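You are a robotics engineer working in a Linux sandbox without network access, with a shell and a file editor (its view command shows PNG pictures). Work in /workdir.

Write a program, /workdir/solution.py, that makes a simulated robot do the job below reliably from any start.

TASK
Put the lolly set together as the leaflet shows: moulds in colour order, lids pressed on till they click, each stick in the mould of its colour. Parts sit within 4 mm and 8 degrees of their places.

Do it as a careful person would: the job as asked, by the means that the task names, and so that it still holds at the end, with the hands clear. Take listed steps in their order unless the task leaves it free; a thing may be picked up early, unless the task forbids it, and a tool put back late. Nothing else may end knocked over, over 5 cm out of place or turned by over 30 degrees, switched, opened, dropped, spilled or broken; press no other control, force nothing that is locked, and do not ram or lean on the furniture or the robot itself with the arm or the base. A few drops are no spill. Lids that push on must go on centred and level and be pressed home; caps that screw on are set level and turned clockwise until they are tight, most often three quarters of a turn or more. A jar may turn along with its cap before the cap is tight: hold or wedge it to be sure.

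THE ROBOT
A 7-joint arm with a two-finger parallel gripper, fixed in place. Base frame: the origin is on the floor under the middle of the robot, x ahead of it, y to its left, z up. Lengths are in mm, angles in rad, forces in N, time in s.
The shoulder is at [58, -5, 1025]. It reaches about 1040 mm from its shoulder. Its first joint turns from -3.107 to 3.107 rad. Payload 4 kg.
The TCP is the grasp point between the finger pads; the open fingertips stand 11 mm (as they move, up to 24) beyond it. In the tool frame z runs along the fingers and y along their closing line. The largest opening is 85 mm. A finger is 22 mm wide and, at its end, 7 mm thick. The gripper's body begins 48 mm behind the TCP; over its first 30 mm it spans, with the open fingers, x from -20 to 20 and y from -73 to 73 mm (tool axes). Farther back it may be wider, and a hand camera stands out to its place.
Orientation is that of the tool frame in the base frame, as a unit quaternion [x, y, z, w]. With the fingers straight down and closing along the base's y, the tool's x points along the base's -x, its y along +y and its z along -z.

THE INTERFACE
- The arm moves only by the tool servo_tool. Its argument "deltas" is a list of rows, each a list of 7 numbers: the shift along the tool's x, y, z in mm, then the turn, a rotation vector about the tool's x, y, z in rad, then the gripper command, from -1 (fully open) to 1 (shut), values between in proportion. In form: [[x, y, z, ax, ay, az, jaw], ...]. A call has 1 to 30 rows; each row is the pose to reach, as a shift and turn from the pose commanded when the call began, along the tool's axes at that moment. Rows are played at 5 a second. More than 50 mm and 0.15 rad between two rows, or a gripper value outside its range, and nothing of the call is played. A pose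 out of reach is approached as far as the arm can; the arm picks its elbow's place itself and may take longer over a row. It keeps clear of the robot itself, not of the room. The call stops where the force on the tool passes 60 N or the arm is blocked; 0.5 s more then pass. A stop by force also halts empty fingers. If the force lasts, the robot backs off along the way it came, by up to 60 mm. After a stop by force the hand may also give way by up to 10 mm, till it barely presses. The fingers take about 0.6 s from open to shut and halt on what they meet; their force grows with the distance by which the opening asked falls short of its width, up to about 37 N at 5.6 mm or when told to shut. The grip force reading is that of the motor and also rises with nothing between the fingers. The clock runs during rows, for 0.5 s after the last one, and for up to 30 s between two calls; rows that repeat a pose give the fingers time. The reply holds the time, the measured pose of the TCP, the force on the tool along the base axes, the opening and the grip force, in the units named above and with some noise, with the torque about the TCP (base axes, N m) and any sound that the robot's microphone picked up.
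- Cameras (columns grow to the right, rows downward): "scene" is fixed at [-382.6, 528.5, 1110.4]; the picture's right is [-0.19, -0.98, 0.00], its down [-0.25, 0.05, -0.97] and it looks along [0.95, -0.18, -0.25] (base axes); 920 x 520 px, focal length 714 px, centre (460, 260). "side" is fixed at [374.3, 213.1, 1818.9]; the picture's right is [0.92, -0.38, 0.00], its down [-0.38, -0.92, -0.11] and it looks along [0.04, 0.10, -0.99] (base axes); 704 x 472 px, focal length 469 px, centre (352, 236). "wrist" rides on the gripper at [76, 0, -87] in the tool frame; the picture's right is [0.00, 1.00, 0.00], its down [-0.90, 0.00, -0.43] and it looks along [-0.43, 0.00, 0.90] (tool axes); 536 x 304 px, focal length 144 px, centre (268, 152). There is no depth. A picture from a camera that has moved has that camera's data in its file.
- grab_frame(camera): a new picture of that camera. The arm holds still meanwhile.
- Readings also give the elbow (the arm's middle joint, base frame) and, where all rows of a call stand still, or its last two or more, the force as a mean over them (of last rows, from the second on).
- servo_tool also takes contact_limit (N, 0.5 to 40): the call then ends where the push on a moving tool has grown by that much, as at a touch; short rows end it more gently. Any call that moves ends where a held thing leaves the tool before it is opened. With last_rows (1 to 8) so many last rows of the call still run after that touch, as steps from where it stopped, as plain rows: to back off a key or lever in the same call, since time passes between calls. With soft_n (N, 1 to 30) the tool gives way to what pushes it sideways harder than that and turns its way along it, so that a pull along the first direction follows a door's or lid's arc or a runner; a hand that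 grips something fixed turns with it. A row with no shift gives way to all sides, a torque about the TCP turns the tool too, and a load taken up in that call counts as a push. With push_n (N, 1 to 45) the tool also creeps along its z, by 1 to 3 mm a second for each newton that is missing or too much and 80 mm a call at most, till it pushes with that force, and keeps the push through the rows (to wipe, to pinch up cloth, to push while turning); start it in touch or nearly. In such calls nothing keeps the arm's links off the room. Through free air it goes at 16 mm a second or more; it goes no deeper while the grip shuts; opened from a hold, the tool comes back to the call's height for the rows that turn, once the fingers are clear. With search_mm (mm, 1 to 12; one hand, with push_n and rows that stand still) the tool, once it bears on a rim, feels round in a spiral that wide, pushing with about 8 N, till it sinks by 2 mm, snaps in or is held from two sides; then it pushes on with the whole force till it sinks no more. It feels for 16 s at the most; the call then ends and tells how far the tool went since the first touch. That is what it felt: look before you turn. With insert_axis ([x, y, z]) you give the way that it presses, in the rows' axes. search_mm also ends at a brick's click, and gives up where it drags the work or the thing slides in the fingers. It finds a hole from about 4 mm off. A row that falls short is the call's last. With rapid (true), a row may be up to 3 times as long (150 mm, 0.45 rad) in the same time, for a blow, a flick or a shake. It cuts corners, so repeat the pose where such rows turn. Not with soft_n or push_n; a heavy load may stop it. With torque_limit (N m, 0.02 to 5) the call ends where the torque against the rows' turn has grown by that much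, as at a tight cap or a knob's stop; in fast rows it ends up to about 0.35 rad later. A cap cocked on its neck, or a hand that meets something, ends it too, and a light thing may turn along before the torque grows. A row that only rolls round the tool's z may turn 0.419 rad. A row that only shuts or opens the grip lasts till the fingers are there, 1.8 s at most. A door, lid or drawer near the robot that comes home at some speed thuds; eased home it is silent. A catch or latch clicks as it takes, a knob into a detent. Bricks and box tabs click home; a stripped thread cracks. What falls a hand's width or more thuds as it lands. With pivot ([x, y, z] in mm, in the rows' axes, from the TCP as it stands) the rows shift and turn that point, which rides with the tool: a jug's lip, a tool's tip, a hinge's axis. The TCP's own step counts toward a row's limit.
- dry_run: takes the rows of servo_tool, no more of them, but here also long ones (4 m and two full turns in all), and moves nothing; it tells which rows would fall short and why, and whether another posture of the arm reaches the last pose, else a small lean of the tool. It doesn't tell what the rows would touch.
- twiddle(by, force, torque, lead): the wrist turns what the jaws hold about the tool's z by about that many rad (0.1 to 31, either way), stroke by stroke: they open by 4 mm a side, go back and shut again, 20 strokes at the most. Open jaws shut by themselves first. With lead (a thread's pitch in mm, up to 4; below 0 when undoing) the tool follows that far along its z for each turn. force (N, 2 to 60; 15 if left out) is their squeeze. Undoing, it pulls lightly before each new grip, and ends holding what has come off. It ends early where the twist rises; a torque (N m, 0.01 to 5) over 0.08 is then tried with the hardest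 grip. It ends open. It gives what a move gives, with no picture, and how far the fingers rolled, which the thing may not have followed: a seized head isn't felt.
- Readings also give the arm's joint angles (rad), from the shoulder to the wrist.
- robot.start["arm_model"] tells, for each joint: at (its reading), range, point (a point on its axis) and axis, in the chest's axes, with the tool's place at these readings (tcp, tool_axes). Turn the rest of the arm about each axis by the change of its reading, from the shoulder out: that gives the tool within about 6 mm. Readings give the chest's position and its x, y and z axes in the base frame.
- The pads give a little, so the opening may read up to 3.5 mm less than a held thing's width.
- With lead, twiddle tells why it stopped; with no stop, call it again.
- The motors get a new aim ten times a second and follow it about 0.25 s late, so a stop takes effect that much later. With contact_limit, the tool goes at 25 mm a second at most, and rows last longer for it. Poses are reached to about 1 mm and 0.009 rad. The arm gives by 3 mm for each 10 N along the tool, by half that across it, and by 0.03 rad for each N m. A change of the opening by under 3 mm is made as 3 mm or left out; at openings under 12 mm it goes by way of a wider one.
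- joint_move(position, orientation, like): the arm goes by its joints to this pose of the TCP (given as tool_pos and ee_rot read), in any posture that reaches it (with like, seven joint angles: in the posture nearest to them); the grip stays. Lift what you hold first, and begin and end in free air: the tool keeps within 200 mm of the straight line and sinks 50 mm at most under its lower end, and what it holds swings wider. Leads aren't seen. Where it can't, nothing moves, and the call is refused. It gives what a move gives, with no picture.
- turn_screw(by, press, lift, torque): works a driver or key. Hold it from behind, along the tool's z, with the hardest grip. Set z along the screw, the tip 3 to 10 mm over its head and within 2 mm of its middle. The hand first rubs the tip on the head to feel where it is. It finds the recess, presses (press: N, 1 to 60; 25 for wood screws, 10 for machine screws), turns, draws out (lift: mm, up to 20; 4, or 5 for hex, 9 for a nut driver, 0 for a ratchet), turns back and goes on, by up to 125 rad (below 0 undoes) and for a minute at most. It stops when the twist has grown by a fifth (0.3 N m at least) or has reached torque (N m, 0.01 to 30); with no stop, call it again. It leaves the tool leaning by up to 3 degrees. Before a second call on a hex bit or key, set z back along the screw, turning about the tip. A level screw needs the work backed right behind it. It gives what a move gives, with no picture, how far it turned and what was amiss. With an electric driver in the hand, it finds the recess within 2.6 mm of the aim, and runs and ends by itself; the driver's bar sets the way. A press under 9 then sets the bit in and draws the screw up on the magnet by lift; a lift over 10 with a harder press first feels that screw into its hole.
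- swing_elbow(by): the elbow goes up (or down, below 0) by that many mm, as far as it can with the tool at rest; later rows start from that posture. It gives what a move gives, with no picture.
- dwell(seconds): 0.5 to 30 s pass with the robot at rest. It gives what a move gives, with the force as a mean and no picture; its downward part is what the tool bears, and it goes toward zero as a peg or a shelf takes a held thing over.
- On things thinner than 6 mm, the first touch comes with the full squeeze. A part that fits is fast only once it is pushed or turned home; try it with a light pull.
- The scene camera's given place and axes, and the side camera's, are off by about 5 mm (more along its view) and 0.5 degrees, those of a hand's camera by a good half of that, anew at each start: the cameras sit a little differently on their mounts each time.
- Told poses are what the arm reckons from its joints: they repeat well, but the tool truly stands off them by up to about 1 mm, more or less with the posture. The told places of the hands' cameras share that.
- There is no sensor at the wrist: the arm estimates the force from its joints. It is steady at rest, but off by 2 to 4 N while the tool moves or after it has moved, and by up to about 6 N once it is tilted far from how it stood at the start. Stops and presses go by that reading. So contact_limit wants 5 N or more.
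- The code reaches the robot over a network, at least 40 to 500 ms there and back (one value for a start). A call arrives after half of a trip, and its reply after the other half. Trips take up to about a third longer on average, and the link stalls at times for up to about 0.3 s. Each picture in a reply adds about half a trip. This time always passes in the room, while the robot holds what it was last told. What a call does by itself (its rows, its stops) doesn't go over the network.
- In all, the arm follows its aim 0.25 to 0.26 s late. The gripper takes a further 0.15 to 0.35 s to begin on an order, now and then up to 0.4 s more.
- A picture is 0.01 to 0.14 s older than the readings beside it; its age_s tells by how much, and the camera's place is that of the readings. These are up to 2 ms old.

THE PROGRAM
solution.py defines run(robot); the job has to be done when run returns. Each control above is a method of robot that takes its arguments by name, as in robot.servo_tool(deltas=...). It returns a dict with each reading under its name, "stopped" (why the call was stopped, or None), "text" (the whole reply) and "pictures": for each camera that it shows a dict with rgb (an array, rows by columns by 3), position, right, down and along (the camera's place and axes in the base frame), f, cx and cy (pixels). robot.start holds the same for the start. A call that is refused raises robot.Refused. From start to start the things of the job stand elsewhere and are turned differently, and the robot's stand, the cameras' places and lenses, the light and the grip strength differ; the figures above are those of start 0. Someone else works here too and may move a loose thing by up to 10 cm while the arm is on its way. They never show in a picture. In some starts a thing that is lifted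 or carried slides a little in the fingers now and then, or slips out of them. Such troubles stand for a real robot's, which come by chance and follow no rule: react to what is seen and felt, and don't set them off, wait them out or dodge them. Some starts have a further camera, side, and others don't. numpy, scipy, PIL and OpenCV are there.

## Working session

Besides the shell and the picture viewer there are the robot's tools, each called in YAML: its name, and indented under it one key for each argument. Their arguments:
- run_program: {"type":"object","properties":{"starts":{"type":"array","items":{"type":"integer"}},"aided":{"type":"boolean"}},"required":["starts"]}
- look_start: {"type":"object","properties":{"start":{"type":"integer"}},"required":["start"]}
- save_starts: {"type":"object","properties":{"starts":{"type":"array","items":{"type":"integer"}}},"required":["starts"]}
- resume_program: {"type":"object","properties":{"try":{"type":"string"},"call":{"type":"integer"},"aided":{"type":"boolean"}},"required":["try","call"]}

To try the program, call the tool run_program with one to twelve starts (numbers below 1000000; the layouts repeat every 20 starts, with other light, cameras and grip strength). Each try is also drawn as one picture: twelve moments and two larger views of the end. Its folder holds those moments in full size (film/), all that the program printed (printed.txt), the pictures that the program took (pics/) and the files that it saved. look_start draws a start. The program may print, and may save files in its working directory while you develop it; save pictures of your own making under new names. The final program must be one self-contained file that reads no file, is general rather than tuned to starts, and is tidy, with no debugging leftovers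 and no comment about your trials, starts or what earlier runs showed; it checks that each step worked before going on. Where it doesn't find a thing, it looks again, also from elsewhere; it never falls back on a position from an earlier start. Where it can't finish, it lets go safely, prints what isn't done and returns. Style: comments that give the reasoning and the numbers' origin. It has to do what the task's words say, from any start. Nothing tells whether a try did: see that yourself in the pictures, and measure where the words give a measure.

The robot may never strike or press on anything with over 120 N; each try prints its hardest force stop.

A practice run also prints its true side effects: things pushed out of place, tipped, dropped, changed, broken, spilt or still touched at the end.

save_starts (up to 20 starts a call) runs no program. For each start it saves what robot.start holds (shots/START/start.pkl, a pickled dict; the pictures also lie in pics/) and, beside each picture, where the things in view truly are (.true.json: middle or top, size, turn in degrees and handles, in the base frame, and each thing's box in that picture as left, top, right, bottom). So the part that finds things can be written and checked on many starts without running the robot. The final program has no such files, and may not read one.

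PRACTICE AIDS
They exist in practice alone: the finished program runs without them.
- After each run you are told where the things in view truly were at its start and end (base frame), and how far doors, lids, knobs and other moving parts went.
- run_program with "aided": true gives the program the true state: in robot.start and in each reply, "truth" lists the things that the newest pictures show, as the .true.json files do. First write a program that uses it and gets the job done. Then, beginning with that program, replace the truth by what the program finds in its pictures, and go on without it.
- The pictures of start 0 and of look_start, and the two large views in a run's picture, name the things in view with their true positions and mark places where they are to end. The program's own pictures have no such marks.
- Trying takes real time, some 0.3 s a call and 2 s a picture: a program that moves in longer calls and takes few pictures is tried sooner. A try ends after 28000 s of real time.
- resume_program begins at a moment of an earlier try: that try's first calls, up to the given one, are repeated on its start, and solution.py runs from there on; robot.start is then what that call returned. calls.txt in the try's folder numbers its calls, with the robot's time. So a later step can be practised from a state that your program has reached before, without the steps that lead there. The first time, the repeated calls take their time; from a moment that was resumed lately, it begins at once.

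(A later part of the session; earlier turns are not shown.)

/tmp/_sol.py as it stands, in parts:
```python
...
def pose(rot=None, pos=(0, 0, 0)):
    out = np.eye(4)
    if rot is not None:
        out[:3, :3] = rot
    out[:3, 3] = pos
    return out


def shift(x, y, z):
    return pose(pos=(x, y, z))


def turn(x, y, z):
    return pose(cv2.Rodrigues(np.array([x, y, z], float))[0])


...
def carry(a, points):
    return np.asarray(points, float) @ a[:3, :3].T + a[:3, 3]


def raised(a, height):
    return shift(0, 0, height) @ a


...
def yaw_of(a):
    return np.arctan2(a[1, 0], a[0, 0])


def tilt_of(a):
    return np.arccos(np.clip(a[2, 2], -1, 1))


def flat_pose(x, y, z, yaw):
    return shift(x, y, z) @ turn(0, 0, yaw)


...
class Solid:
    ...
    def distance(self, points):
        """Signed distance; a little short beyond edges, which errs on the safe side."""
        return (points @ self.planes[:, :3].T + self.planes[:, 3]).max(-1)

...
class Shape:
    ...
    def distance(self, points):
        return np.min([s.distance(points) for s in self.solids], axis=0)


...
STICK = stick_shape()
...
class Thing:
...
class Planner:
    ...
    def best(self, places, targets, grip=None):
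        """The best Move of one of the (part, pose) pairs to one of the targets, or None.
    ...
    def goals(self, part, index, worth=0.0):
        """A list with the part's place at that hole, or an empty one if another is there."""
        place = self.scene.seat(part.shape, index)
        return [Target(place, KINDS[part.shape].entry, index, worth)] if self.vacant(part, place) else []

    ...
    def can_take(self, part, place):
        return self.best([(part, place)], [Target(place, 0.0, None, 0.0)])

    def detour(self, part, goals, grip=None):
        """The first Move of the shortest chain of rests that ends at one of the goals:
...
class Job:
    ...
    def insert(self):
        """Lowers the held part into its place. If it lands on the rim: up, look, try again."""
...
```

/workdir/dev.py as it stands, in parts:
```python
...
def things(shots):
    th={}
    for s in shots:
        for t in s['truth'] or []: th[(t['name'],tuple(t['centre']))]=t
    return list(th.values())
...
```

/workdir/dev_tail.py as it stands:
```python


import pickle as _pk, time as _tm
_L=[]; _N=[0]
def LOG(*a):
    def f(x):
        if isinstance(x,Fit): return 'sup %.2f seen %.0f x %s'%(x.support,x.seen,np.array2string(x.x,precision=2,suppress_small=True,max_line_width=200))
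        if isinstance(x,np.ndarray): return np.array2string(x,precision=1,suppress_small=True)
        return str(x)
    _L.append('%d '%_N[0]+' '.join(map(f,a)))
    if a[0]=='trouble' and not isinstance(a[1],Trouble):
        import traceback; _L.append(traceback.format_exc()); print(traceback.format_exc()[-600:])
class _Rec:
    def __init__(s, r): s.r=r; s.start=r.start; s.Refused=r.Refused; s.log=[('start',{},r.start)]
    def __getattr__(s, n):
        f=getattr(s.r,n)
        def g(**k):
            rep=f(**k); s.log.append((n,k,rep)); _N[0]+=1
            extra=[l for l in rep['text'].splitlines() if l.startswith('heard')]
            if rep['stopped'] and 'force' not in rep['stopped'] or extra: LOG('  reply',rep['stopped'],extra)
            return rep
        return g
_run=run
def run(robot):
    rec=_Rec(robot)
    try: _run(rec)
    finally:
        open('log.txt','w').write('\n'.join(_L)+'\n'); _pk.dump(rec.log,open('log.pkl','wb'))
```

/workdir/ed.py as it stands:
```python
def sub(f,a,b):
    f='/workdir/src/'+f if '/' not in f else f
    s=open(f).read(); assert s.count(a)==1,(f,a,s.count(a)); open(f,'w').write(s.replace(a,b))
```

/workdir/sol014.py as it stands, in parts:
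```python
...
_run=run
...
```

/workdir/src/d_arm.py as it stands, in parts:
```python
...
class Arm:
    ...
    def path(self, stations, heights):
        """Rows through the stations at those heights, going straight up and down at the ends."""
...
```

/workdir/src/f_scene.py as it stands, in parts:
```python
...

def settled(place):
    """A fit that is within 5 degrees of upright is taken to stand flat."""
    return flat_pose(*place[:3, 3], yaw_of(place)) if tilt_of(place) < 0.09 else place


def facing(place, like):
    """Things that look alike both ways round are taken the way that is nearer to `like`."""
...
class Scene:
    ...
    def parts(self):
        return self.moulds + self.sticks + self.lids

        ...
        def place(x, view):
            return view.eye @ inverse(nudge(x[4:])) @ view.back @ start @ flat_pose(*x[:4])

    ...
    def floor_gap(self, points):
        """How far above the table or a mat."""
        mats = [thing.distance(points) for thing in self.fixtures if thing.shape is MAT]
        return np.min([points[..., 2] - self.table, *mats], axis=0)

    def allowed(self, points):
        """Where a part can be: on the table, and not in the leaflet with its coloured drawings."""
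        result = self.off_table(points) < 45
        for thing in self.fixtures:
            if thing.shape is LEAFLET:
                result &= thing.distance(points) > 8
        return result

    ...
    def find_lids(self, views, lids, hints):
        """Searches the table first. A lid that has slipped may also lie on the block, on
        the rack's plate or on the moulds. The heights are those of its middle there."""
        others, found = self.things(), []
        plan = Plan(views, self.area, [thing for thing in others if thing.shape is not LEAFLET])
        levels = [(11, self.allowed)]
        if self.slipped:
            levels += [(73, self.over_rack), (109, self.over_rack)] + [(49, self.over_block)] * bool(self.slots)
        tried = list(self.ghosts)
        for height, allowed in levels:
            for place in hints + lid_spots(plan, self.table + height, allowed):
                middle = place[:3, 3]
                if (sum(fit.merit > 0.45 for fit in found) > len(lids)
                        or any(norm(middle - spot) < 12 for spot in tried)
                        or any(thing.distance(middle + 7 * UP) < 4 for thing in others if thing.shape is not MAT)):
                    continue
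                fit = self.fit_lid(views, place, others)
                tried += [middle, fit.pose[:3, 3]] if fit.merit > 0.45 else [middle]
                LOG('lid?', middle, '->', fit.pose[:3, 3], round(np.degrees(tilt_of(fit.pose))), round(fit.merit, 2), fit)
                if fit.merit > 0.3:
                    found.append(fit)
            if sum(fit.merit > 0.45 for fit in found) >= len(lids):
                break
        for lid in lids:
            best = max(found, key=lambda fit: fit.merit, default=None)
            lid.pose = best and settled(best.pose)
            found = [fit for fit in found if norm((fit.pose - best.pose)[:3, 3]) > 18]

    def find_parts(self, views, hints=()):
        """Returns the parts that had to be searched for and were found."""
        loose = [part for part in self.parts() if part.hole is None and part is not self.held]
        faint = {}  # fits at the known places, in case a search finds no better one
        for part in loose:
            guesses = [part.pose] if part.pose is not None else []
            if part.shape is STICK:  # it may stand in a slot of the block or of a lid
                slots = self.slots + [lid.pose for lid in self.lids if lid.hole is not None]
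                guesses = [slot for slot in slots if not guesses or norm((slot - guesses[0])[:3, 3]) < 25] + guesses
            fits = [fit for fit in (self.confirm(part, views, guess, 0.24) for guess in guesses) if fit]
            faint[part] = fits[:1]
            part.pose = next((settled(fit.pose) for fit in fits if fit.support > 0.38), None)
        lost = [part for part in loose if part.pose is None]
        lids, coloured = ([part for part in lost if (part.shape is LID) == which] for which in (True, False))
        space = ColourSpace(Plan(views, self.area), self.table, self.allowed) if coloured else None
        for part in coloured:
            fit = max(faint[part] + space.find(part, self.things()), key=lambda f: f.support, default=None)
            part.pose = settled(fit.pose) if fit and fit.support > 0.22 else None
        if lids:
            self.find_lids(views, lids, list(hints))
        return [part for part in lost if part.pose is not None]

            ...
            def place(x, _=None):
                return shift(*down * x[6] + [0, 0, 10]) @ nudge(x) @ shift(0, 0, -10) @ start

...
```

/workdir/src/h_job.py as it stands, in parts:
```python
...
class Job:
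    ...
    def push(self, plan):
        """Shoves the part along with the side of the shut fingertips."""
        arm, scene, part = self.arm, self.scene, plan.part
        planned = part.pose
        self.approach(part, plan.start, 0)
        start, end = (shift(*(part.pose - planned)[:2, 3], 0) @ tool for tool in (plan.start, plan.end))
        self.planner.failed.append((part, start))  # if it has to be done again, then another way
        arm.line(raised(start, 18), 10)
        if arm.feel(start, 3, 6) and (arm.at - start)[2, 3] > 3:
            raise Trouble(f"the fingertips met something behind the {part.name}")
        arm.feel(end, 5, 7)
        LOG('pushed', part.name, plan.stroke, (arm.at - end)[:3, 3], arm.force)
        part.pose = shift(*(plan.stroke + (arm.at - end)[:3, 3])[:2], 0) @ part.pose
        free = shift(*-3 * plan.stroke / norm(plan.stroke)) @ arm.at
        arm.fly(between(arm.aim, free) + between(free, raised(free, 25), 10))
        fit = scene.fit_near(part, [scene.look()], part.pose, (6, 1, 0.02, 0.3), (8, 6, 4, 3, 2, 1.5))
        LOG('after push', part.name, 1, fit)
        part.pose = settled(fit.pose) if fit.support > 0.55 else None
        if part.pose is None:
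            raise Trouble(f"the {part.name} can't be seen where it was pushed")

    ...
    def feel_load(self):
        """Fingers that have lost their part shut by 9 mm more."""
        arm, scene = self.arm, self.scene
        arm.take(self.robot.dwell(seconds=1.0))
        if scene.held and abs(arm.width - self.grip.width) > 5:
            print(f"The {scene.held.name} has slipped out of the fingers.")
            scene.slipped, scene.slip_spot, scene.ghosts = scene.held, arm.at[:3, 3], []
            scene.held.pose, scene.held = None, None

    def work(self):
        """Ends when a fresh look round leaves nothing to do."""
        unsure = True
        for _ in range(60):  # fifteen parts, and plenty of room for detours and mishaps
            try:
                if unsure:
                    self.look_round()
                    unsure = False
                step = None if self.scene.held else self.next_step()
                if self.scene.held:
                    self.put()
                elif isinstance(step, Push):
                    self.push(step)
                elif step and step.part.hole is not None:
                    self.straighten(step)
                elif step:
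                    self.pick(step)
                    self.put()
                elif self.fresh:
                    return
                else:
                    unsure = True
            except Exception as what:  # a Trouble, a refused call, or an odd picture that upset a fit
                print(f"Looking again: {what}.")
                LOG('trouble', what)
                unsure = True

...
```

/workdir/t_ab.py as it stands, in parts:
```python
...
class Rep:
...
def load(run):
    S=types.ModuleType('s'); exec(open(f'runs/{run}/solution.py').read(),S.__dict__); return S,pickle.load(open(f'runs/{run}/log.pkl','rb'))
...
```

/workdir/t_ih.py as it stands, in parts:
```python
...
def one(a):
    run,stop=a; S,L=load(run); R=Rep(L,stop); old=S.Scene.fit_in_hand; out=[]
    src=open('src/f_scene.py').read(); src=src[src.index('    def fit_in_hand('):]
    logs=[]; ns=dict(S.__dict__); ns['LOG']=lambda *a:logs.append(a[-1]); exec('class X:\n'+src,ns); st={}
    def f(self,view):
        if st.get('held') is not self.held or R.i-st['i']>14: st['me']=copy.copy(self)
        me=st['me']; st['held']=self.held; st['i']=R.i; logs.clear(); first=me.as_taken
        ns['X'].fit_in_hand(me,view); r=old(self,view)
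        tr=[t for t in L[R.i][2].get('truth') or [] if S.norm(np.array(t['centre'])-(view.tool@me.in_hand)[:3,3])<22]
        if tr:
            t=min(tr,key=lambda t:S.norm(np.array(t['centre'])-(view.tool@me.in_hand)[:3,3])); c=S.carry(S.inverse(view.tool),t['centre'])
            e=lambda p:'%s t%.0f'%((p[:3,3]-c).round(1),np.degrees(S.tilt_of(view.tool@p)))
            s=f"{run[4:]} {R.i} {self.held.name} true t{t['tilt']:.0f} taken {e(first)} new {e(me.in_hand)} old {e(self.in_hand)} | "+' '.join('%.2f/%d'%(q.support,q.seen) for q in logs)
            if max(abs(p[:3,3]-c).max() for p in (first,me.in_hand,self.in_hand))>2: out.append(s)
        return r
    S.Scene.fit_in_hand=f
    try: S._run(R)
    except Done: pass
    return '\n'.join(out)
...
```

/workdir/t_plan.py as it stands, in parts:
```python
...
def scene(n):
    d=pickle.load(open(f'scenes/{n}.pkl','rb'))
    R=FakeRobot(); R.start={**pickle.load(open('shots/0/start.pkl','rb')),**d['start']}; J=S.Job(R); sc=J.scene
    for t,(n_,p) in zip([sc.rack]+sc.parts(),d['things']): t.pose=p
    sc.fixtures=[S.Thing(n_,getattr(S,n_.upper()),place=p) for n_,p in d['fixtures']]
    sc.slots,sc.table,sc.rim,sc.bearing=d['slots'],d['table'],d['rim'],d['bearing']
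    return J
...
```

View /workdir/runs/022_start2141/film.png

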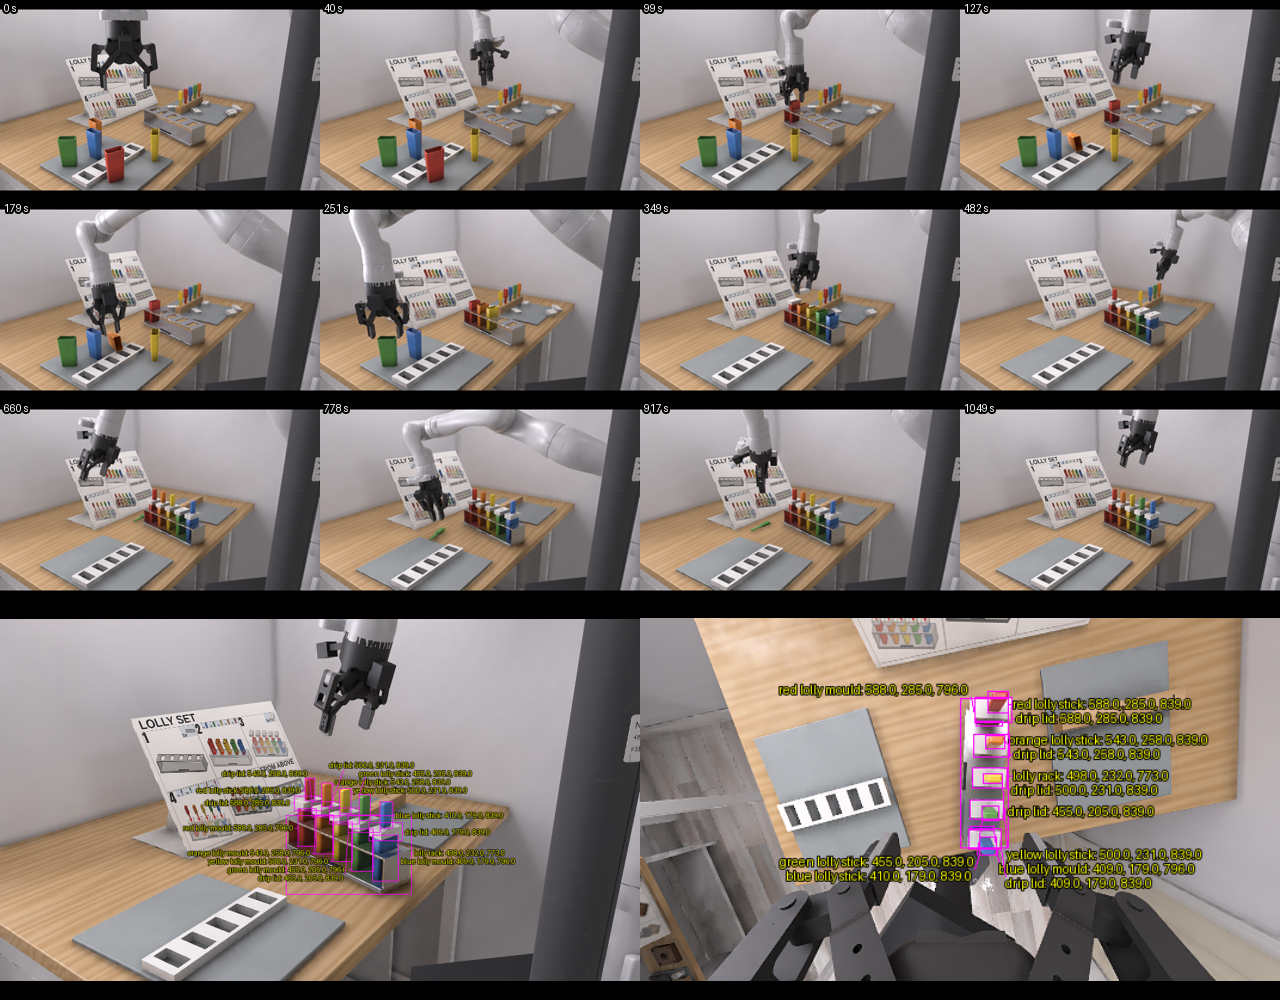

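```bash
cd /workdir && cat t_dump.py dev.py replay.py t_drop.py; sed -n '486,540p' runs/022_start2141/log.txt | grep -v "sup 0.0\|sup 0.1" | cut -c1-140
```

```text
"""t_dump.py run.. : replays a try with its own solution, saves the scene before each survey's find_parts -> dumps/"""
import sys,pickle,os,numpy as np
from t_ab import load,Rep,Done
def one(run):
    run,*stop=run.split(':'); S,L=load(run); R=Rep(L,int(stop[0]) if stop and stop!=['f'] else 1e9); out=[]; S.print=lambda *a:None
    look=S.Scene.look
    def lk(self):
        v=look(self); v.rec=(R.i,v.tool,self.arm.width,self.held and self.parts().index(self.held),self.in_hand); return v
    S.Scene.look=lk
    fp=S.Scene.find_parts
    def f(self,plan,*a):
        vs=getattr(plan,'views',plan); first=stop==['f'] and any(t.name=='block' for t in self.fixtures)
        if first:
            for l in self.lids: l.pose=None
        d=dict(run=run,call=R.i,views=[v.rec for v in vs],things=[(t.pose,t.hole,getattr(t,"clicked",0)) for t in [self.rack]+self.parts()],fixtures=[(t.name,t.pose) for t in self.fixtures],
               held=self.held and self.parts().index(self.held),**{k:getattr(self,k) for k in 'mount table rim bearing area slots'.split()})
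        d=pickle.loads(pickle.dumps(d))
        if first: pickle.dump(d,open(f'dumps/first_{run}.pkl','wb')); raise Done
        lost=fp(self,plan,*a); d['after']=[t.pose for t in self.parts()]
        if self.surveyed:
            pickle.dump(d,open(f'dumps/{run}_{R.i}.pkl','wb'))
            out.append(f'{run} {R.i} views {len(vs)} '+' '.join(f'{p.name} {p.pose[:3,3].round()} t{np.degrees(S.tilt_of(p.pose)):.0f}' for p in lost)+' missing '+str([p.name for p in self.parts() if p.pose is None]))
        return lost
    S.Scene.find_parts=f; S.Scene.surveyed=False; sv=S.Scene.survey
    def s(self,*a): self.surveyed=True; return sv(self,*a)
    S.Scene.survey=s
    try: S._run(R)
    except Done: pass
    return '\n'.join(out)
def rebuild(S,name):
    d=pickle.load(open(f'dumps/{name}.pkl','rb')); L=pickle.load(open(f"runs/{d['run']}/log.pkl",'rb')); J=S.Job(Rep(L)); sc=J.scene
    for k in 'mount table rim bearing area slots'.split(): setattr(sc,k,d[k])
    for t,(p,h,c) in zip([sc.rack]+sc.parts(),d['things']): t.pose,t.hole,t.clicked=p,h,c
    sc.fixtures=[S.Thing(n,getattr(S,n.upper()),place=p) for n,p in d['fixtures']]; views=[]
    for i,tool,w,held,ih in d['views']:
        load=[S.Solid(S.carry(ih,s.corners)) for s in sc.parts()[held].shape.solids] if held is not None and ih is not None else []
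        v=S.View(L[i][2]['pictures']['wrist'],sc.gain,tool,w,sc.mount,load); v.raw=L[i][2]['pictures']['wrist']['rgb']; v.call=i; views.append(v)
    sc.slipped=None if 'first' in name else sc.lids[0]
    return J,views,d,L
if __name__=='__main__':
    from multiprocessing import Pool
    os.makedirs('dumps',exist_ok=True)
    for o in Pool(2).imap(one,sys.argv[1:]): print(o,flush=True)
import pickle,glob,sys,os,time
def load(*mods):
    src=''.join(open(f'/workdir/src/{m}.py').read() for m in mods) if mods else ''.join(open(f).read() for f in sorted(glob.glob('/workdir/src/*.py')))
    open('/tmp/_sol.py','w').write(src+'\ndef LOG(*a): pass\n'); sys.path.insert(0,'/tmp'); sys.modules.pop('_sol',None); sys.dont_write_bytecode=True
    import _sol; return _sol
def things(shots):
    th={}
    for s in shots:
        for t in s['truth'] or []: th[(t['name'],tuple(t['centre']))]=t
    return list(th.values())
import numpy as np
np.set_printoptions(precision=2,suppress=True,linewidth=200)
import cv2
def views_of(S,shots,M=np.eye(4)):
    g=np.mean([S.white_balance(s['pic']['rgb']) for s in shots[:3]],0)
    E0=S.pose(np.array([[0,-.9028,-.4301],[1,0,0],[0,-.4301,.9028]]),[76.3,0,-86.7])
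    vs=[S.View(s['pic'],g,S.pose(S.camera_pose(s['pic'])[:3,:3]@E0[:3,:3].T,s['at'][:3,3]),s['w'],E0@M) for s in shots]
    for v,s in zip(vs,shots): v.raw=s['pic']['rgb']; v.tag=s.get('tag')
    return vs
def tpose(S,t): return S.flat_pose(*t['centre'],np.radians(t['yaw']))
def overlay(S,v,items,k=4,pad=14,size=None):
    im=cv2.resize(v.raw[:,:,::-1],None,fx=k,fy=k,interpolation=cv2.INTER_CUBIC); pts=[]
    for shape,label,T,*o in items:
        e=S.find_edges(shape,label,v,T,o[0] if o else (),1.2)
        pts.append(v.pixels(S.carry(T,shape.corners)))
        if not e: continue
        uv=v.pixels(S.carry(T,e[0]))
        for a,b,f in zip(uv,e[2],e[3]):
            cv2.circle(im,tuple(int(x) for x in (a+.5)*k),1,(255,0,255) if f>0.3 and np.linalg.norm(a-b)<0.7 else (255,255,0),-1)
    pts=np.vstack(pts)
    if size:
        c=((pts.min(0)+pts.max(0))/2*k); return cv2.getRectSubPix(im,size,(float(np.clip(c[0],0,im.shape[1])),float(np.clip(c[1],0,im.shape[0]))))
    return im
def grid(ims,c,f='v/a.jpg'):
    ims=list(ims)
    while len(ims)%c: ims.append(ims[0]*0)
    cv2.imwrite('/workdir/'+f,np.vstack([np.hstack(ims[i:i+c]) for i in range(0,len(ims),c)]))
import pickle,numpy as np
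class Replay:
    """Plays back a log: frames are handed out in order, whatever moves are asked."""
    class Refused(Exception): pass
    def __init__(s,f):
        s.log=pickle.load(open(f,'rb')); s.start=s.log[0][2]; s.i=1
    def _next(s,n):
        while s.log[s.i][0]!=n:
            if n=='servo_tool' and s.log[s.i][0]=='grab_frame':   # no more moves before the next frame: repeat the last
                j=s.i-1
                while 'tool_pos' not in s.log[j][2]: j-=1
                return s.log[j][2]
            s.i+=1
        s.i+=1; return s.log[s.i-1][2]
    def __getattr__(s,n): return lambda **k: s._next(n)
    def truth(s):
        th={}
        for n,k,r in s.log:
            for t in r.get('truth') or []: th[(t['name'],tuple(np.round(t['centre'],0)))]=t
        return list(th.values())
"""t_drop.py a b: random drops (seeds a..b), planning only"""
import sys,time,numpy as np
from t_plan import S,scene,play
def setup(seed):
    rng=np.random.default_rng(seed); J=scene(seed%20); sc=J.scene; S.LOG=lambda *a:None
    k=int(rng.integers(0,15)); n=0
    while True:
        m=J.next_step()
        if isinstance(m,S.Push): m.part.pose=S.shift(*m.stroke)@m.part.pose; continue
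        home=m.target.index in J.open_holes(m.part)
        if n>=k: break
        m.part.pose=m.target.pose.copy()
        if home: m.part.hole=m.target.index; n+=1
    p=m.part; a,b=p.pose[:3,3].copy(),m.target.pose[:3,3]
    ways={S.MOULD:[(0,1.53,0)]*5+[(1.53,0,0)]*2+[(0,np.pi,0)],S.LID:[(0,0,0)]*3+[(0,np.pi,0)]*4+[(0,np.pi/2,0)],S.STICK:[(0,np.pi/2,0)]}[p.shape]
    w=ways[rng.integers(len(ways))]
    while True:
        xy=a+(b-a)*rng.uniform(0,.9)+rng.normal(0,45,3); P=S.flat_pose(*xy[:2],sc.table+60,rng.uniform(0,6.3))@S.turn(*w)
        for _ in range(4): P=S.raised(P,-sc.floor_gap(S.carry(P,p.shape.skin)).min())
        pts=S.carry(P,p.shape.skin)
        if sc.off_table(P[:3,3])>-15 or S.RACK.hull.distance(S.carry(S.inverse(sc.rack.pose),pts)).min()<0: continue
        if min(t.distance(pts).min() for t in sc.things(p) if t.shape is not S.MAT)>0.5: break
    p.pose=P; near=min((t.distance(pts).min(),t.name) for t in sc.things(p) if t.shape is not S.MAT)
    return J,p,f'{seed} L{seed%20} {p.name} t{np.degrees(S.tilt_of(P)):.0f} r{S.norm(P[:2,3]-sc.kin.shoulder[:2]):.0f} {near[1]} {near[0]:.0f}:'
def one(seed):
    J,p,s=setup(seed); return s+play(J,40)
if __name__=='__main__':
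    from multiprocessing import Pool
    a=[int(x) for x in sys.argv[1:]]
    for o in Pool(2).imap(one,range(*a) if len(a)==2 else a[1:] if a[0]<0 else a): print(o,flush=True)
509 elbow [ 0.2  0.7 -0.3  1.4 -0.   0.7  2.1] [ 0.2  0.4 -0.2]
517 pushed green stick [-42.   42.9   0. ] [-0.2 -0.1 -0. ] [-1.7 -1.2 -0.1]
519 trouble the green stick can't be seen where it was pushed
540 survey rack  8 sup 0.46 seen 561 x [-0.04  0.14 -0.23  0.    0.   -0.   -0.    0.    0.    0.  ]
540 lean lid 0 [ 0.4  0.7 -0.5] 0.01 sup 0.69 seen 223 x [-0.37 -0.5   0.77  0.    0.01  0.01]
540 gone red stick 8 sup 0.73 seen 156 x [-0.43 -0.53  0.    0.01 -0.   -0.01]
540 lean lid 1 [-0.3 -0.2 -0.6] 0.0 sup 0.73 seen 226 x [-0.12 -0.77  0.72 -0.   -0.    0.01]
540 gone orange stick 8 sup 0.75 seen 131 x [-0.53 -0.52  0.63 -0.01 -0.01  0.01]
540 lean lid 2 [ 1.4 -0.7 -0.7] 0.0 sup 0.75 seen 158 x [-0.34 -0.5   0.53 -0.01 -0.   -0.01]
540 gone yellow stick 8 sup 0.70 seen 114 x [ 0.27 -1.2   0.   -0.   -0.01  0.  ]
540 lean lid 3 [ 0.9 -0.3 -0.6] 0.0 sup 0.82 seen 155 x [-0.27 -1.04  0.67  0.   -0.   -0.  ]
540 gone lid 8 sup 0.82 seen 155 x [-0.27 -1.04  0.67  0.   -0.   -0.  ]
540 lean lid 4 [ 0.6 -0.1 -0.9] 0.01 sup 0.79 seen 90 x [-0.32 -0.58  0.37 -0.01  0.01 -0.  ]
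540 gone blue stick 8 sup 0.72 seen 47 x [-0.69 -0.83 -0.55 -0.01  0.01  0.01]
542 elbow [ 1.1  0.7  0.4  1.4 -0.1  0.7 -2. ] [ 0.2 -0.3 -0.3]
549 elbow [ 0.4  0.6 -0.2  1.4 -0.1  0.8  2.2] [ 0.1 -0.  -0.1]
553 confirm green stick 1 sup 0.80 seen 88 x [ 0.17 -0.38  0.98  0.01  0.01 -0.  ]
559 hand green stick sup 0.69 seen 100 x [-0.41 -0.2  -0.41  0.    0.02 -0.   -0.14] | sup 0.69 seen 100 x [-0.41 -0.2  -0.41  0.    0.02 -0
559 hand green stick sup 0.69 seen 100 x [-0.41 -0.2  -0.41  0.    0.02 -0.   -0.14] | sup 0.74 seen 100 x [-0.1  -0.04 -0.01  0.    0.02  0
562 hand green stick sup 0.66 seen 100 x [-0.43 -0.23 -0.35  0.    0.03 -0.   -0.13] | sup 0.68 seen 100 x [-0.26 -0.1  -0.23  0.    0.03  0
562 hand green stick sup 0.66 seen 100 x [-0.43 -0.23 -0.35  0.    0.03 -0.   -0.13] | sup 0.70 seen 100 x [-0.18 -0.1  -0.01  0.    0.03  0
564 insert green stick (0, 0) 2.4 [-0.2 -1.1  1.8] 2.0
```

```bash
cd /workdir && cat t_ab.py | head -30; cat > t_state.py <<'E'
"""t_state.py RUN: replays a try with its own solution, saves the scene at each next_step -> dumps/st_RUN_call.pkl ; state(S,name) rebuilds"""
import sys,pickle,numpy as np
from t_ab import load,Rep,Done
def one(run):
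    S,L=load(run); R=Rep(L,1e9); S.print=lambda *a:None; ns=S.Job.next_step; out=[]
    def f(self):
        sc=self.scene; P=sc.parts()
        d=dict(run=run,things=[(t.pose,t.hole,t.clicked) for t in [sc.rack]+P],fixtures=[(t.name,t.pose) for t in sc.fixtures],failed=[(P.index(p),t) for p,t in self.planner.failed],
               start={k:v for k,v in L[0][2].items() if k not in('pictures','truth')},**{k:getattr(sc,k) for k in 'mount table rim bearing area slots'.split()})
        pickle.dump(d,open(f'dumps/st_{run}_{R.i}.pkl','wb')); out.append(R.i); return ns(self)
    S.Job.next_step=f
    try: S._run(R)
    except Done: pass
    return run,out
def state(S,name):
    d=pickle.load(open(f'dumps/st_{name}.pkl','rb'))
    class R: start={**pickle.load(open('shots/0/start.pkl','rb')),**d['start']}
    J=S.Job(R); sc=J.scene
    for k in 'mount table rim bearing area slots'.split(): setattr(sc,k,d[k])
    for t,(p,h,c) in zip([sc.rack]+sc.parts(),d['things']): t.pose,t.hole,t.clicked=p,h,c
    sc.fixtures=[S.Thing(n,getattr(S,n.upper()),place=p) for n,p in d['fixtures']]
    J.planner.failed=[(sc.parts()[i],t) for i,t in d['failed']]
    return J
if __name__=='__main__':
    from multiprocessing import Pool
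    for o in Pool(2).imap(one,sys.argv[1:]): print(o,flush=True)
E
timeout 570 python t_state.py 022_start2141
```

```text
import sys,pickle,types,numpy as np
np.set_printoptions(precision=2,suppress=True,linewidth=200)
class Done(BaseException): pass
class Rep:
    class Refused(Exception): pass
    def __init__(s,L,stop=1e9): s.L=L; s.i=0; s.start=L[0][2]; s.stop=stop
    def __getattr__(s,n):
        def g(**k):
            s.i+=1
            if s.i>=len(s.L) or s.i>s.stop: raise Done
            if s.L[s.i][0]!=n: print('diverged',s.i); raise Done
            return s.L[s.i][2]
        return g
def load(run):
    S=types.ModuleType('s'); exec(open(f'runs/{run}/solution.py').read(),S.__dict__); return S,pickle.load(open(f'runs/{run}/log.pkl','rb'))
def one(a):
    run,stop=a; S,L=load(run); R=Rep(L,stop); old=S.Job.locate; out=[]
    def locate(self,target,views):
        sc=self.scene
        if sc.held.shape is S.LID and len(views)==2:
            base=sc.seated(S.MOULD,target.index); ps=[]
            for vs in (views,views[:1],views[1:]):
                f=sc.fit_near(base,vs,base.pose,(1.5,.4,.015,.03),(3,2,1.5,1.2)); ps.append(S.carry(f.pose,[0,0,45]))
            Rm=views[1].tool[:3,:3]; d=(S.inverse(sc.as_taken)@sc.in_hand) if hasattr(sc,'as_taken') else np.eye(4)
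            out.append(f'{run} {R.i} above {(ps[1]-ps[0])@Rm} hover {(ps[2]-ps[0])@Rm} inhand {(sc.in_hand-getattr(sc,"as_taken",sc.in_hand))[:3,3]}')
        return old(self,target,views)
    S.Job.locate=locate
    try: S._run(R)
    except Done: pass
    return '\n'.join(out)
('022_start2141', [35, 51, 91, 111, 128, 145, 162, 180, 201, 224, 244, 264, 286, 304, 321, 338, 380, 397, 418, 439, 448, 469, 510, 550, 567, 588, 605, 626])
```

```bash
cd /workdir && cat > /tmp/a.py <<'E'
import sys; sys.path.insert(0,'/workdir')
import dev,numpy as np
from t_state import state
S=dev.load()
for c in (397,418,439,448,469,510,550):
    J=state(S,f'022_start2141_{c}'); sc,P=J.scene,J.planner; p=sc.sticks[3]
    ct=P.can_take(p,p.pose); g=P.goals(p,3)
    print(c,p.pose[:3,3].round(1),'axis',p.pose[:3,2].round(2),'x',p.pose[:3,0].round(2),'floor %.1f'%sc.floor_gap(S.carry(p.pose,p.shape.skin)).min(),'can',ct and round(ct.score,1),'direct',bool(P.best([(p,p.pose)],g)),'detour',bool(P.detour(p,g)),
      sorted((round(t.distance(S.carry(p.pose,p.shape.skin)).min()),t.name) for t in sc.things(p) if t.shape is not S.MAT)[:2])
E
timeout 550 python /tmp/a.py
```

```text
397 [655.3 336.  745.6] axis [ 0.77 -0.63 -0.02] x [0.15 0.15 0.98] floor -2.4 can None direct False detour False [(32, 'rack'), (49, 'leaflet')]
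418 [655.7 335.6 747. ] axis [ 0.77 -0.63 -0.03] x [0.16 0.15 0.98] floor -1.5 can None direct False detour False [(32, 'rack'), (50, 'leaflet')]
439 [655.3 335.6 747.1] axis [ 0.77 -0.63 -0.02] x [0.15 0.15 0.98] floor -0.8 can None direct False detour False [(32, 'rack'), (50, 'leaflet')]
448 [499.  443.7 745.2] axis [ 0.87 -0.48  0.  ] x [0.1  0.18 0.98] floor -4.0 can None direct False detour False [(77, 'leaflet'), (93, 'rack')]
469 [499.5 444.2 746.3] axis [ 0.87 -0.49 -0.01] x [0.11 0.18 0.98] floor -3.9 can 2.0 direct False detour True [(76, 'leaflet'), (93, 'rack')]
510 [642.3 358.7 745.9] axis [ 0.7  -0.71 -0.03] x [-0.09 -0.05 -0.99] floor -1.9 can None direct False detour False [(39, 'rack'), (48, 'leaflet')]
550 [570.9 427.7 746.1] axis [ 0.7  -0.71 -0.03] x [ 0.    0.05 -1.  ] floor -1.4 can 4.5 direct False detour True [(40, 'rack'), (51, 'leaflet')]
```

```bash
cd /workdir && grep -n "settled(" src/*.py | cut -c1-150; python - <<'E'
from ed import sub
sub('f_scene.py','''def settled(place):
    """A fit that is within 5 degrees of upright is taken to stand flat."""
    return flat_pose(*place[:3, 3], yaw_of(place)) if tilt_of(place) < 0.09 else place


''','')
sub('f_scene.py','''    def allowed(self, points):
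''','''    def settled(self, part, place):
        """A fit that is within 5 degrees of upright is taken to stand flat. Of a lying stick
        the pictures tell roll and height only roughly: it rests on a flat side."""
        if tilt_of(place) < 0.09:
            return flat_pose(*place[:3, 3], yaw_of(place))
        if part.shape is STICK and abs(place[2, 0]) > 0.95:
            flat = place @ turn(0, 0, np.arctan(place[2, 1] / place[2, 0]))
            gap = self.floor_gap(carry(flat, STICK.skin)).min()
            if abs(gap) < 5:
                return raised(flat, -gap)
        return place

    def allowed(self, points):
''')
sub('f_scene.py','best and settled(best.pose)','best and self.settled(lid, best.pose)')
sub('f_scene.py','next((settled(fit.pose) for','next((self.settled(part, fit.pose) for')
sub('f_scene.py','part.pose = settled(fit.pose) if fit and','part.pose = self.settled(part, fit.pose) if fit and')
s=open('src/h_job.py').read().replace('= settled(fit.pose)','= scene.settled(part, fit.pose)'); open('src/h_job.py','w').write(s)
sub('h_job.py','''        part.pose = shift(*(plan.stroke + (arm.at - end)[:3, 3])[:2], 0) @ part.pose
''','''        part.pose = shift(*(plan.stroke + (arm.at - end)[:3, 3])[:2], 0) @ part.pose
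        self.searches[part.shape] = 0
''')
sub('h_job.py','''            scene.held.pose, scene.held = None, None
''','''            self.searches[scene.held.shape] = 0
            scene.held.pose, scene.held = None, None
''')
sub('h_job.py','for _ in range(60):  # fifteen','for _ in range(75):  # fifteen')
E
grep -n "settled(" src/*.py | cut -c1-150
sed -i "s/ct=P.can_take/p.pose=sc.settled(p,p.pose); ct=P.can_take/; s/      sorted((round/      'table %.1f'%sc.table, type(J.step_for([p])).__name__, sorted((round/" /tmp/a.py; timeout 550 python /tmp/a.py
```

```text
src/f_scene.py:7:def settled(place):
src/f_scene.py:322:            lid.pose = best and settled(best.pose)
src/f_scene.py:336:            part.pose = next((settled(fit.pose) for fit in fits if fit.support > 0.38), None)
src/f_scene.py:342:            part.pose = settled(fit.pose) if fit and fit.support > 0.22 else None
src/h_job.py:78:            part.pose = settled(fit.pose)
src/h_job.py:146:        part.pose = settled(fit.pose) if fit.support > 0.55 else None
src/h_job.py:284:            part.pose = settled(fit.pose)
src/f_scene.py:189:    def settled(self, part, place):
src/f_scene.py:329:            lid.pose = best and self.settled(lid, best.pose)
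src/f_scene.py:343:            part.pose = next((self.settled(part, fit.pose) for fit in fits if fit.support > 0.38), None)
src/f_scene.py:349:            part.pose = self.settled(part, fit.pose) if fit and fit.support > 0.22 else None
src/h_job.py:78:            part.pose = scene.settled(part, fit.pose)
src/h_job.py:147:        part.pose = scene.settled(part, fit.pose) if fit.support > 0.55 else None
src/h_job.py:285:            part.pose = scene.settled(part, fit.pose)
397 [655.3 336.  746.8] axis [ 0.77 -0.63 -0.02] x [ 0.02 -0.01  1.  ] floor 0.0 can 3.6 direct False detour True table 740.1 Move [(32, 'rack'), (50, 'leaflet')]
418 [655.7 335.6 747.2] axis [ 0.77 -0.63 -0.03] x [ 0.02 -0.02  1.  ] floor 0.0 can 3.5 direct False detour True table 740.1 Move [(32, 'rack'), (50, 'leaflet')]
439 [655.3 335.6 746.6] axis [ 0.77 -0.63 -0.02] x [ 0.02 -0.01  1.  ] floor 0.0 can 3.6 direct False detour True table 740.1 Move [(32, 'rack'), (50, 'leaflet')]
448 [499.  443.7 748.9] axis [ 0.87 -0.48  0.  ] x [-0.  0.  1.] floor -0.8 can 5.0 direct False detour True table 740.1 Move [(77, 'leaflet'), (93, 'rack')]
469 [499.5 444.2 749.2] axis [ 0.87 -0.49 -0.01] x [ 0.01 -0.    1.  ] floor -0.0 can 5.0 direct False detour True table 740.1 Move [(77, 'leaflet'), (94, 'rack')]
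510 [642.3 358.7 747.1] axis [ 0.7  -0.71 -0.03] x [-0.02  0.02 -1.  ] floor 0.0 can 3.8 direct False detour True table 740.1 Move [(39, 'rack'), (48, 'leaflet')]
550 [570.9 427.7 747.3] axis [ 0.7  -0.71 -0.03] x [-0.02  0.02 -1.  ] floor 0.0 can 5.0 direct False detour True table 740.1 Move [(40, 'rack'), (51, 'leaflet')]
```

```bash
cd /workdir && python - <<'E'
from ed import sub
sub('f_scene.py','gap = self.floor_gap(carry(flat, STICK.skin)).min()','gap = self.floor_gap(carry(flat, STICK.solids[0].corners)).min()')
sub('f_scene.py','it rests on a flat side."""','it rests on its handle\'s flat side."""')
E
timeout 300 python /tmp/a.py | cut -c1-140; cat src/*.py dev_tail.py > solution.py; timeout 250 python t_drop.py -1 68 137
```

```text
397 [655.3 336.  746.8] axis [ 0.77 -0.63 -0.02] x [ 0.02 -0.01  1.  ] floor 0.0 can 3.6 direct False detour True table 740.1 Move [(32, 'ra
418 [655.7 335.6 747.2] axis [ 0.77 -0.63 -0.03] x [ 0.02 -0.02  1.  ] floor 0.0 can 3.5 direct False detour True table 740.1 Move [(32, 'ra
439 [655.3 335.6 746.6] axis [ 0.77 -0.63 -0.02] x [ 0.02 -0.01  1.  ] floor 0.0 can 3.6 direct False detour True table 740.1 Move [(32, 'ra
448 [499.  443.7 745.6] axis [ 0.87 -0.48  0.  ] x [-0.  0.  1.] floor -4.0 can 5.0 direct False detour True table 740.1 Move [(77, 'leaflet
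469 [499.5 444.2 746. ] axis [ 0.87 -0.49 -0.01] x [ 0.01 -0.    1.  ] floor -3.1 can 5.0 direct False detour True table 740.1 Move [(77, 'l
510 [642.3 358.7 747.1] axis [ 0.7  -0.71 -0.03] x [-0.02  0.02 -1.  ] floor 0.0 can 3.8 direct False detour True table 740.1 Move [(39, 'ra
550 [570.9 427.7 747.3] axis [ 0.7  -0.71 -0.03] x [-0.02  0.02 -1.  ] floor 0.0 can 5.0 direct False detour True table 740.1 Move [(40, 'ra
```

run_program:
  starts: [8747,1433,6545,678907]
  aided: true

```text
start 8747: the program ran to its end; ended at 664 s after 389 calls; force stops 0; side effects: none; picture: runs/026_start8747/film.png
truly, at the start (base frame, mm): lolly rack middle [419.0, 389.0, 773.0], turned 6.0 degrees; red lolly mould middle [243.0, 665.0, 793.0], turned -117.0 degrees; red lolly stick middle [616.0, 228.0, 800.0], turned -42.0 degrees; orange lolly mould middle [128.0, 500.0, 793.0], turned 61.0 degrees; orange lolly stick middle [721.0, 133.0, 800.0], turned -42.0 degrees; yellow lolly mould middle [412.0, 531.0, 751.0], turned -38.0 degrees; yellow lolly stick middle [581.0, 259.0, 800.0], turned -42.0 degrees; green lolly mould middle [316.0, 595.0, 793.0], turned 37.0 degrees; green lolly stick middle [687.0, 164.0, 800.0], turned -42.0 degrees; blue lolly mould middle [221.0, 601.0, 793.0], turned -164.0 degrees; blue lolly stick middle [651.0, 196.0, 800.0], turned -42.0 degrees; drip lid middle [525.0, 213.0, 755.0], turned 54.0 degrees; drip lid middle [648.0, 82.0, 755.0], turned -99.0 degrees; drip lid middle [510.0, 83.0, 755.0], turned 4.0 degrees; drip lid middle [565.0, 12.0, 755.0], turned -86.0 degrees; drip lid middle [638.0, -1.0, 755.0], turned 126.0 degrees
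truly, at the end (base frame, mm): lolly rack middle [419.0, 389.0, 773.0], turned 6.0 degrees; red lolly mould middle [315.0, 378.0, 796.0], turned -174.0 degrees; red lolly stick middle [315.0, 378.0, 839.0], turned 6.0 degrees; orange lolly mould middle [366.0, 383.0, 796.0], turned 6.0 degrees; orange lolly stick middle [367.0, 383.0, 839.0], turned 6.0 degrees; yellow lolly mould middle [419.0, 390.0, 796.0], turned 6.0 degrees; yellow lolly stick middle [420.0, 390.0, 839.0], turned 6.0 degrees; green lolly mould middle [471.0, 394.0, 796.0], turned 6.0 degrees; green lolly stick middle [471.0, 394.0, 839.0], turned 6.0 degrees; blue lolly mould middle [523.0, 399.0, 796.0], turned -174.0 degrees; blue lolly stick middle [523.0, 399.0, 839.0], turned 7.0 degrees; drip lid middle [523.0, 399.0, 839.0], turned -173.0 degrees; drip lid middle [471.0, 394.0, 839.0], turned 6.0 degrees; drip lid middle [315.0, 378.0, 839.0], turned 5.0 degrees; drip lid middle [419.0, 390.0, 839.0], turned 6.0 degrees; drip lid middle [366.0, 383.0, 839.0], turned -174.0 degrees
The lolly set is put together.

start 1433: the program ran to its end; ended at 790 s after 481 calls; force stops 0; side effects: none; picture: runs/026_start1433/film.png
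truly, at the start (base frame, mm): lolly rack middle [429.0, 499.0, 773.0], turned 50.0 degrees; red lolly mould middle [243.0, 497.0, 793.0], turned 124.0 degrees; red lolly stick middle [679.0, 294.0, 800.0], turned -45.0 degrees; orange lolly mould middle [134.0, 668.0, 793.0], turned 26.0 degrees; orange lolly stick middle [779.0, 194.0, 800.0], turned -45.0 degrees; yellow lolly mould middle [369.0, 610.0, 793.0], turned -38.0 degrees; yellow lolly stick middle [646.0, 327.0, 800.0], turned -45.0 degrees; green lolly mould middle [279.0, 750.0, 793.0], turned -112.0 degrees; green lolly stick middle [747.0, 226.0, 800.0], turned -45.0 degrees; blue lolly mould middle [318.0, 660.0, 793.0], turned -53.0 degrees; blue lolly stick middle [712.0, 261.0, 800.0], turned -45.0 degrees; drip lid middle [516.0, 234.0, 755.0], turned 155.0 degrees; drip lid middle [633.0, 203.0, 755.0], turned -55.0 degrees; drip lid middle [822.0, 175.0, 751.0], turned -47.0 degrees; drip lid middle [554.0, 168.0, 755.0], turned -104.0 degrees; drip lid middle [664.0, 38.0, 752.0], turned -61.0 degrees
truly, at the end (base frame, mm): lolly rack middle [430.0, 499.0, 773.0], turned 50.0 degrees; red lolly mould middle [363.0, 418.0, 796.0], turned 50.0 degrees; red lolly stick middle [363.0, 419.0, 839.0], turned 50.0 degrees; orange lolly mould middle [396.0, 458.0, 796.0], turned 50.0 degrees; orange lolly stick middle [396.0, 459.0, 839.0], turned 51.0 degrees; yellow lolly mould middle [429.0, 498.0, 796.0], turned -130.0 degrees; yellow lolly stick middle [429.0, 499.0, 839.0], turned 50.0 degrees; green lolly mould middle [464.0, 539.0, 796.0], turned -130.0 degrees; green lolly stick middle [463.0, 540.0, 839.0], turned 50.0 degrees; blue lolly mould middle [496.0, 580.0, 796.0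], turned -130.0 degrees; blue lolly stick middle [496.0, 580.0, 839.0], turned 51.0 degrees; drip lid middle [363.0, 418.0, 839.0], turned -130.0 degrees; drip lid middle [430.0, 498.0, 839.0], turned 50.0 degrees; drip lid middle [496.0, 580.0, 839.0], turned -130.0 degrees; drip lid middle [397.0, 459.0, 839.0], turned -129.0 degrees; drip lid middle [464.0, 539.0, 839.0], turned 50.0 degrees
Looking again: the arm stopped on its way: stopped in row 12: the held thing left the tool; the commanded pose is now the measured one.
The orange mould has slipped out of the fingers.
Looking again: the arm stopped on its way: stopped in row 5: the held thing left the tool; the commanded pose is now the measured one.
The blue stick has slipped out of the fingers.
The lolly set is put together.

start 6545: the program ran to its end; ended at 645 s after 356 calls; force stops 0; side effects: none; picture: runs/026_start6545/film.png
truly, at the start (base frame, mm): lolly rack middle [430.0, 418.0, 773.0], turned 92.0 degrees; red lolly mould middle [316.0, 666.0, 793.0], turned 39.0 degrees; red lolly stick middle [654.0, 271.0, 800.0], turned -47.0 degrees; orange lolly mould middle [202.0, 706.0, 793.0], turned -148.0 degrees; orange lolly stick middle [750.0, 168.0, 800.0], turned -47.0 degrees; yellow lolly mould middle [238.0, 481.0, 793.0], turned 48.0 degrees; yellow lolly stick middle [622.0, 305.0, 800.0], turned -47.0 degrees; green lolly mould middle [96.0, 578.0, 793.0], turned 119.0 degrees; green lolly stick middle [719.0, 201.0, 800.0], turned -47.0 degrees; blue lolly mould middle [55.0, 622.0, 793.0], turned 154.0 degrees; blue lolly stick middle [686.0, 237.0, 800.0], turned -47.0 degrees; drip lid middle [577.0, 279.0, 755.0], turned -93.0 degrees; drip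 lid middle [574.0, 195.0, 755.0], turned -47.0 degrees; drip lid middle [523.0, 135.0, 755.0], turned -109.0 degrees; drip lid middle [617.0, 11.0, 752.0], turned -32.0 degrees; drip lid middle [617.0, 139.0, 755.0], turned 38.0 degrees
truly, at the end (base frame, mm): lolly rack middle [430.0, 418.0, 773.0], turned 92.0 degrees; red lolly mould middle [434.0, 313.0, 796.0], turned 92.0 degrees; red lolly stick middle [434.0, 314.0, 839.0], turned -88.0 degrees; orange lolly mould middle [432.0, 366.0, 796.0], turned -88.0 degrees; orange lolly stick middle [432.0, 367.0, 839.0], turned -89.0 degrees; yellow lolly mould middle [431.0, 418.0, 796.0], turned 92.0 degrees; yellow lolly stick middle [431.0, 417.0, 839.0], turned -89.0 degrees; green lolly mould middle [429.0, 470.0, 796.0], turned 92.0 degrees; green lolly stick middle [429.0, 470.0, 839.0], turned -89.0 degrees; blue lolly mould middle [427.0, 521.0, 796.0], turned 92.0 degrees; blue lolly stick middle [426.0, 521.0, 839.0], turned -89.0 degrees; drip lid middle [427.0, 521.0, 839.0], turned -89.0 degrees; drip lid middle [432.0, 366.0, 839.0], turned 92.0 degrees; drip lid middle [434.0, 313.0, 839.0], turned -88.0 degrees; drip lid middle [429.0, 470.0, 839.0], turned -89.0 degrees; drip lid middle [431.0, 418.0, 839.0], turned 91.0 degrees
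Looking again: the arm stopped on its way: stopped in row 8: the arm was blocked (arm near the robot's body); the commanded pose is now the measured one.
Looking again: the arm stopped on its way: stopped in row 2: the arm was blocked (arm near the robot's body); the commanded pose is now the measured one.
Looking again: the arm stopped on its way: stopped in row 2: the arm was blocked (arm near the robot's body); the commanded pose is now the measured one.
The lolly set is put together.

start 678907: the program ran to its end; ended at 858 s after 413 calls; force stops 0; side effects: none; picture: runs/026_start678907/film.png
truly, at the start (base frame, mm): lolly rack middle [419.0, 389.0, 773.0], turned 6.0 degrees; red lolly mould middle [243.0, 665.0, 793.0], turned -117.0 degrees; red lolly stick middle [616.0, 228.0, 800.0], turned -42.0 degrees; orange lolly mould middle [128.0, 500.0, 793.0], turned 61.0 degrees; orange lolly stick middle [721.0, 133.0, 800.0], turned -42.0 degrees; yellow lolly mould middle [412.0, 531.0, 751.0], turned -38.0 degrees; yellow lolly stick middle [581.0, 259.0, 800.0], turned -42.0 degrees; green lolly mould middle [316.0, 595.0, 793.0], turned 37.0 degrees; green lolly stick middle [687.0, 164.0, 800.0], turned -42.0 degrees; blue lolly mould middle [221.0, 601.0, 793.0], turned -164.0 degrees; blue lolly stick middle [651.0, 196.0, 800.0], turned -42.0 degrees; drip lid middle [525.0, 213.0, 755.0], turned 54.0 degrees; drip lid middle [648.0, 82.0, 755.0], turned -99.0 degrees; drip lid middle [510.0, 83.0, 755.0], turned 4.0 degrees; drip lid middle [565.0, 12.0, 755.0], turned -86.0 degrees; drip lid middle [638.0, -1.0, 755.0], turned 126.0 degrees
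truly, at the end (base frame, mm): lolly rack middle [419.0, 389.0, 773.0], turned 6.0 degrees; red lolly mould middle [316.0, 377.0, 796.0], turned -174.0 degrees; red lolly stick middle [316.0, 377.0, 839.0], turned 6.0 degrees; orange lolly mould middle [367.0, 383.0, 796.0], turned 6.0 degrees; orange lolly stick middle [368.0, 383.0, 839.0], turned 7.0 degrees; yellow lolly mould middle [418.0, 388.0, 796.0], turned -174.0 degrees; yellow lolly stick middle [419.0, 388.0, 839.0], turned 6.0 degrees; green lolly mould middle [471.0, 395.0, 796.0], turned 6.0 degrees; green lolly stick middle [472.0, 395.0, 839.0], turned 6.0 degrees; blue lolly mould middle [523.0, 401.0, 796.0], turned -174.0 degrees; blue lolly stick middle [523.0, 401.0, 839.0], turned 6.0 degrees; drip lid middle [523.0, 401.0, 839.0], turned -174.0 degrees; drip lid middle [471.0, 395.0, 839.0], turned 6.0 degrees; drip lid middle [316.0, 377.0, 839.0], turned 6.0 degrees; drip lid middle [419.0, 388.0, 839.0], turned 6.0 degrees; drip lid middle [367.0, 383.0, 839.0], turned -173.0 degrees
Looking again: the yellow mould is not where it was.
The lolly set is put together.
```

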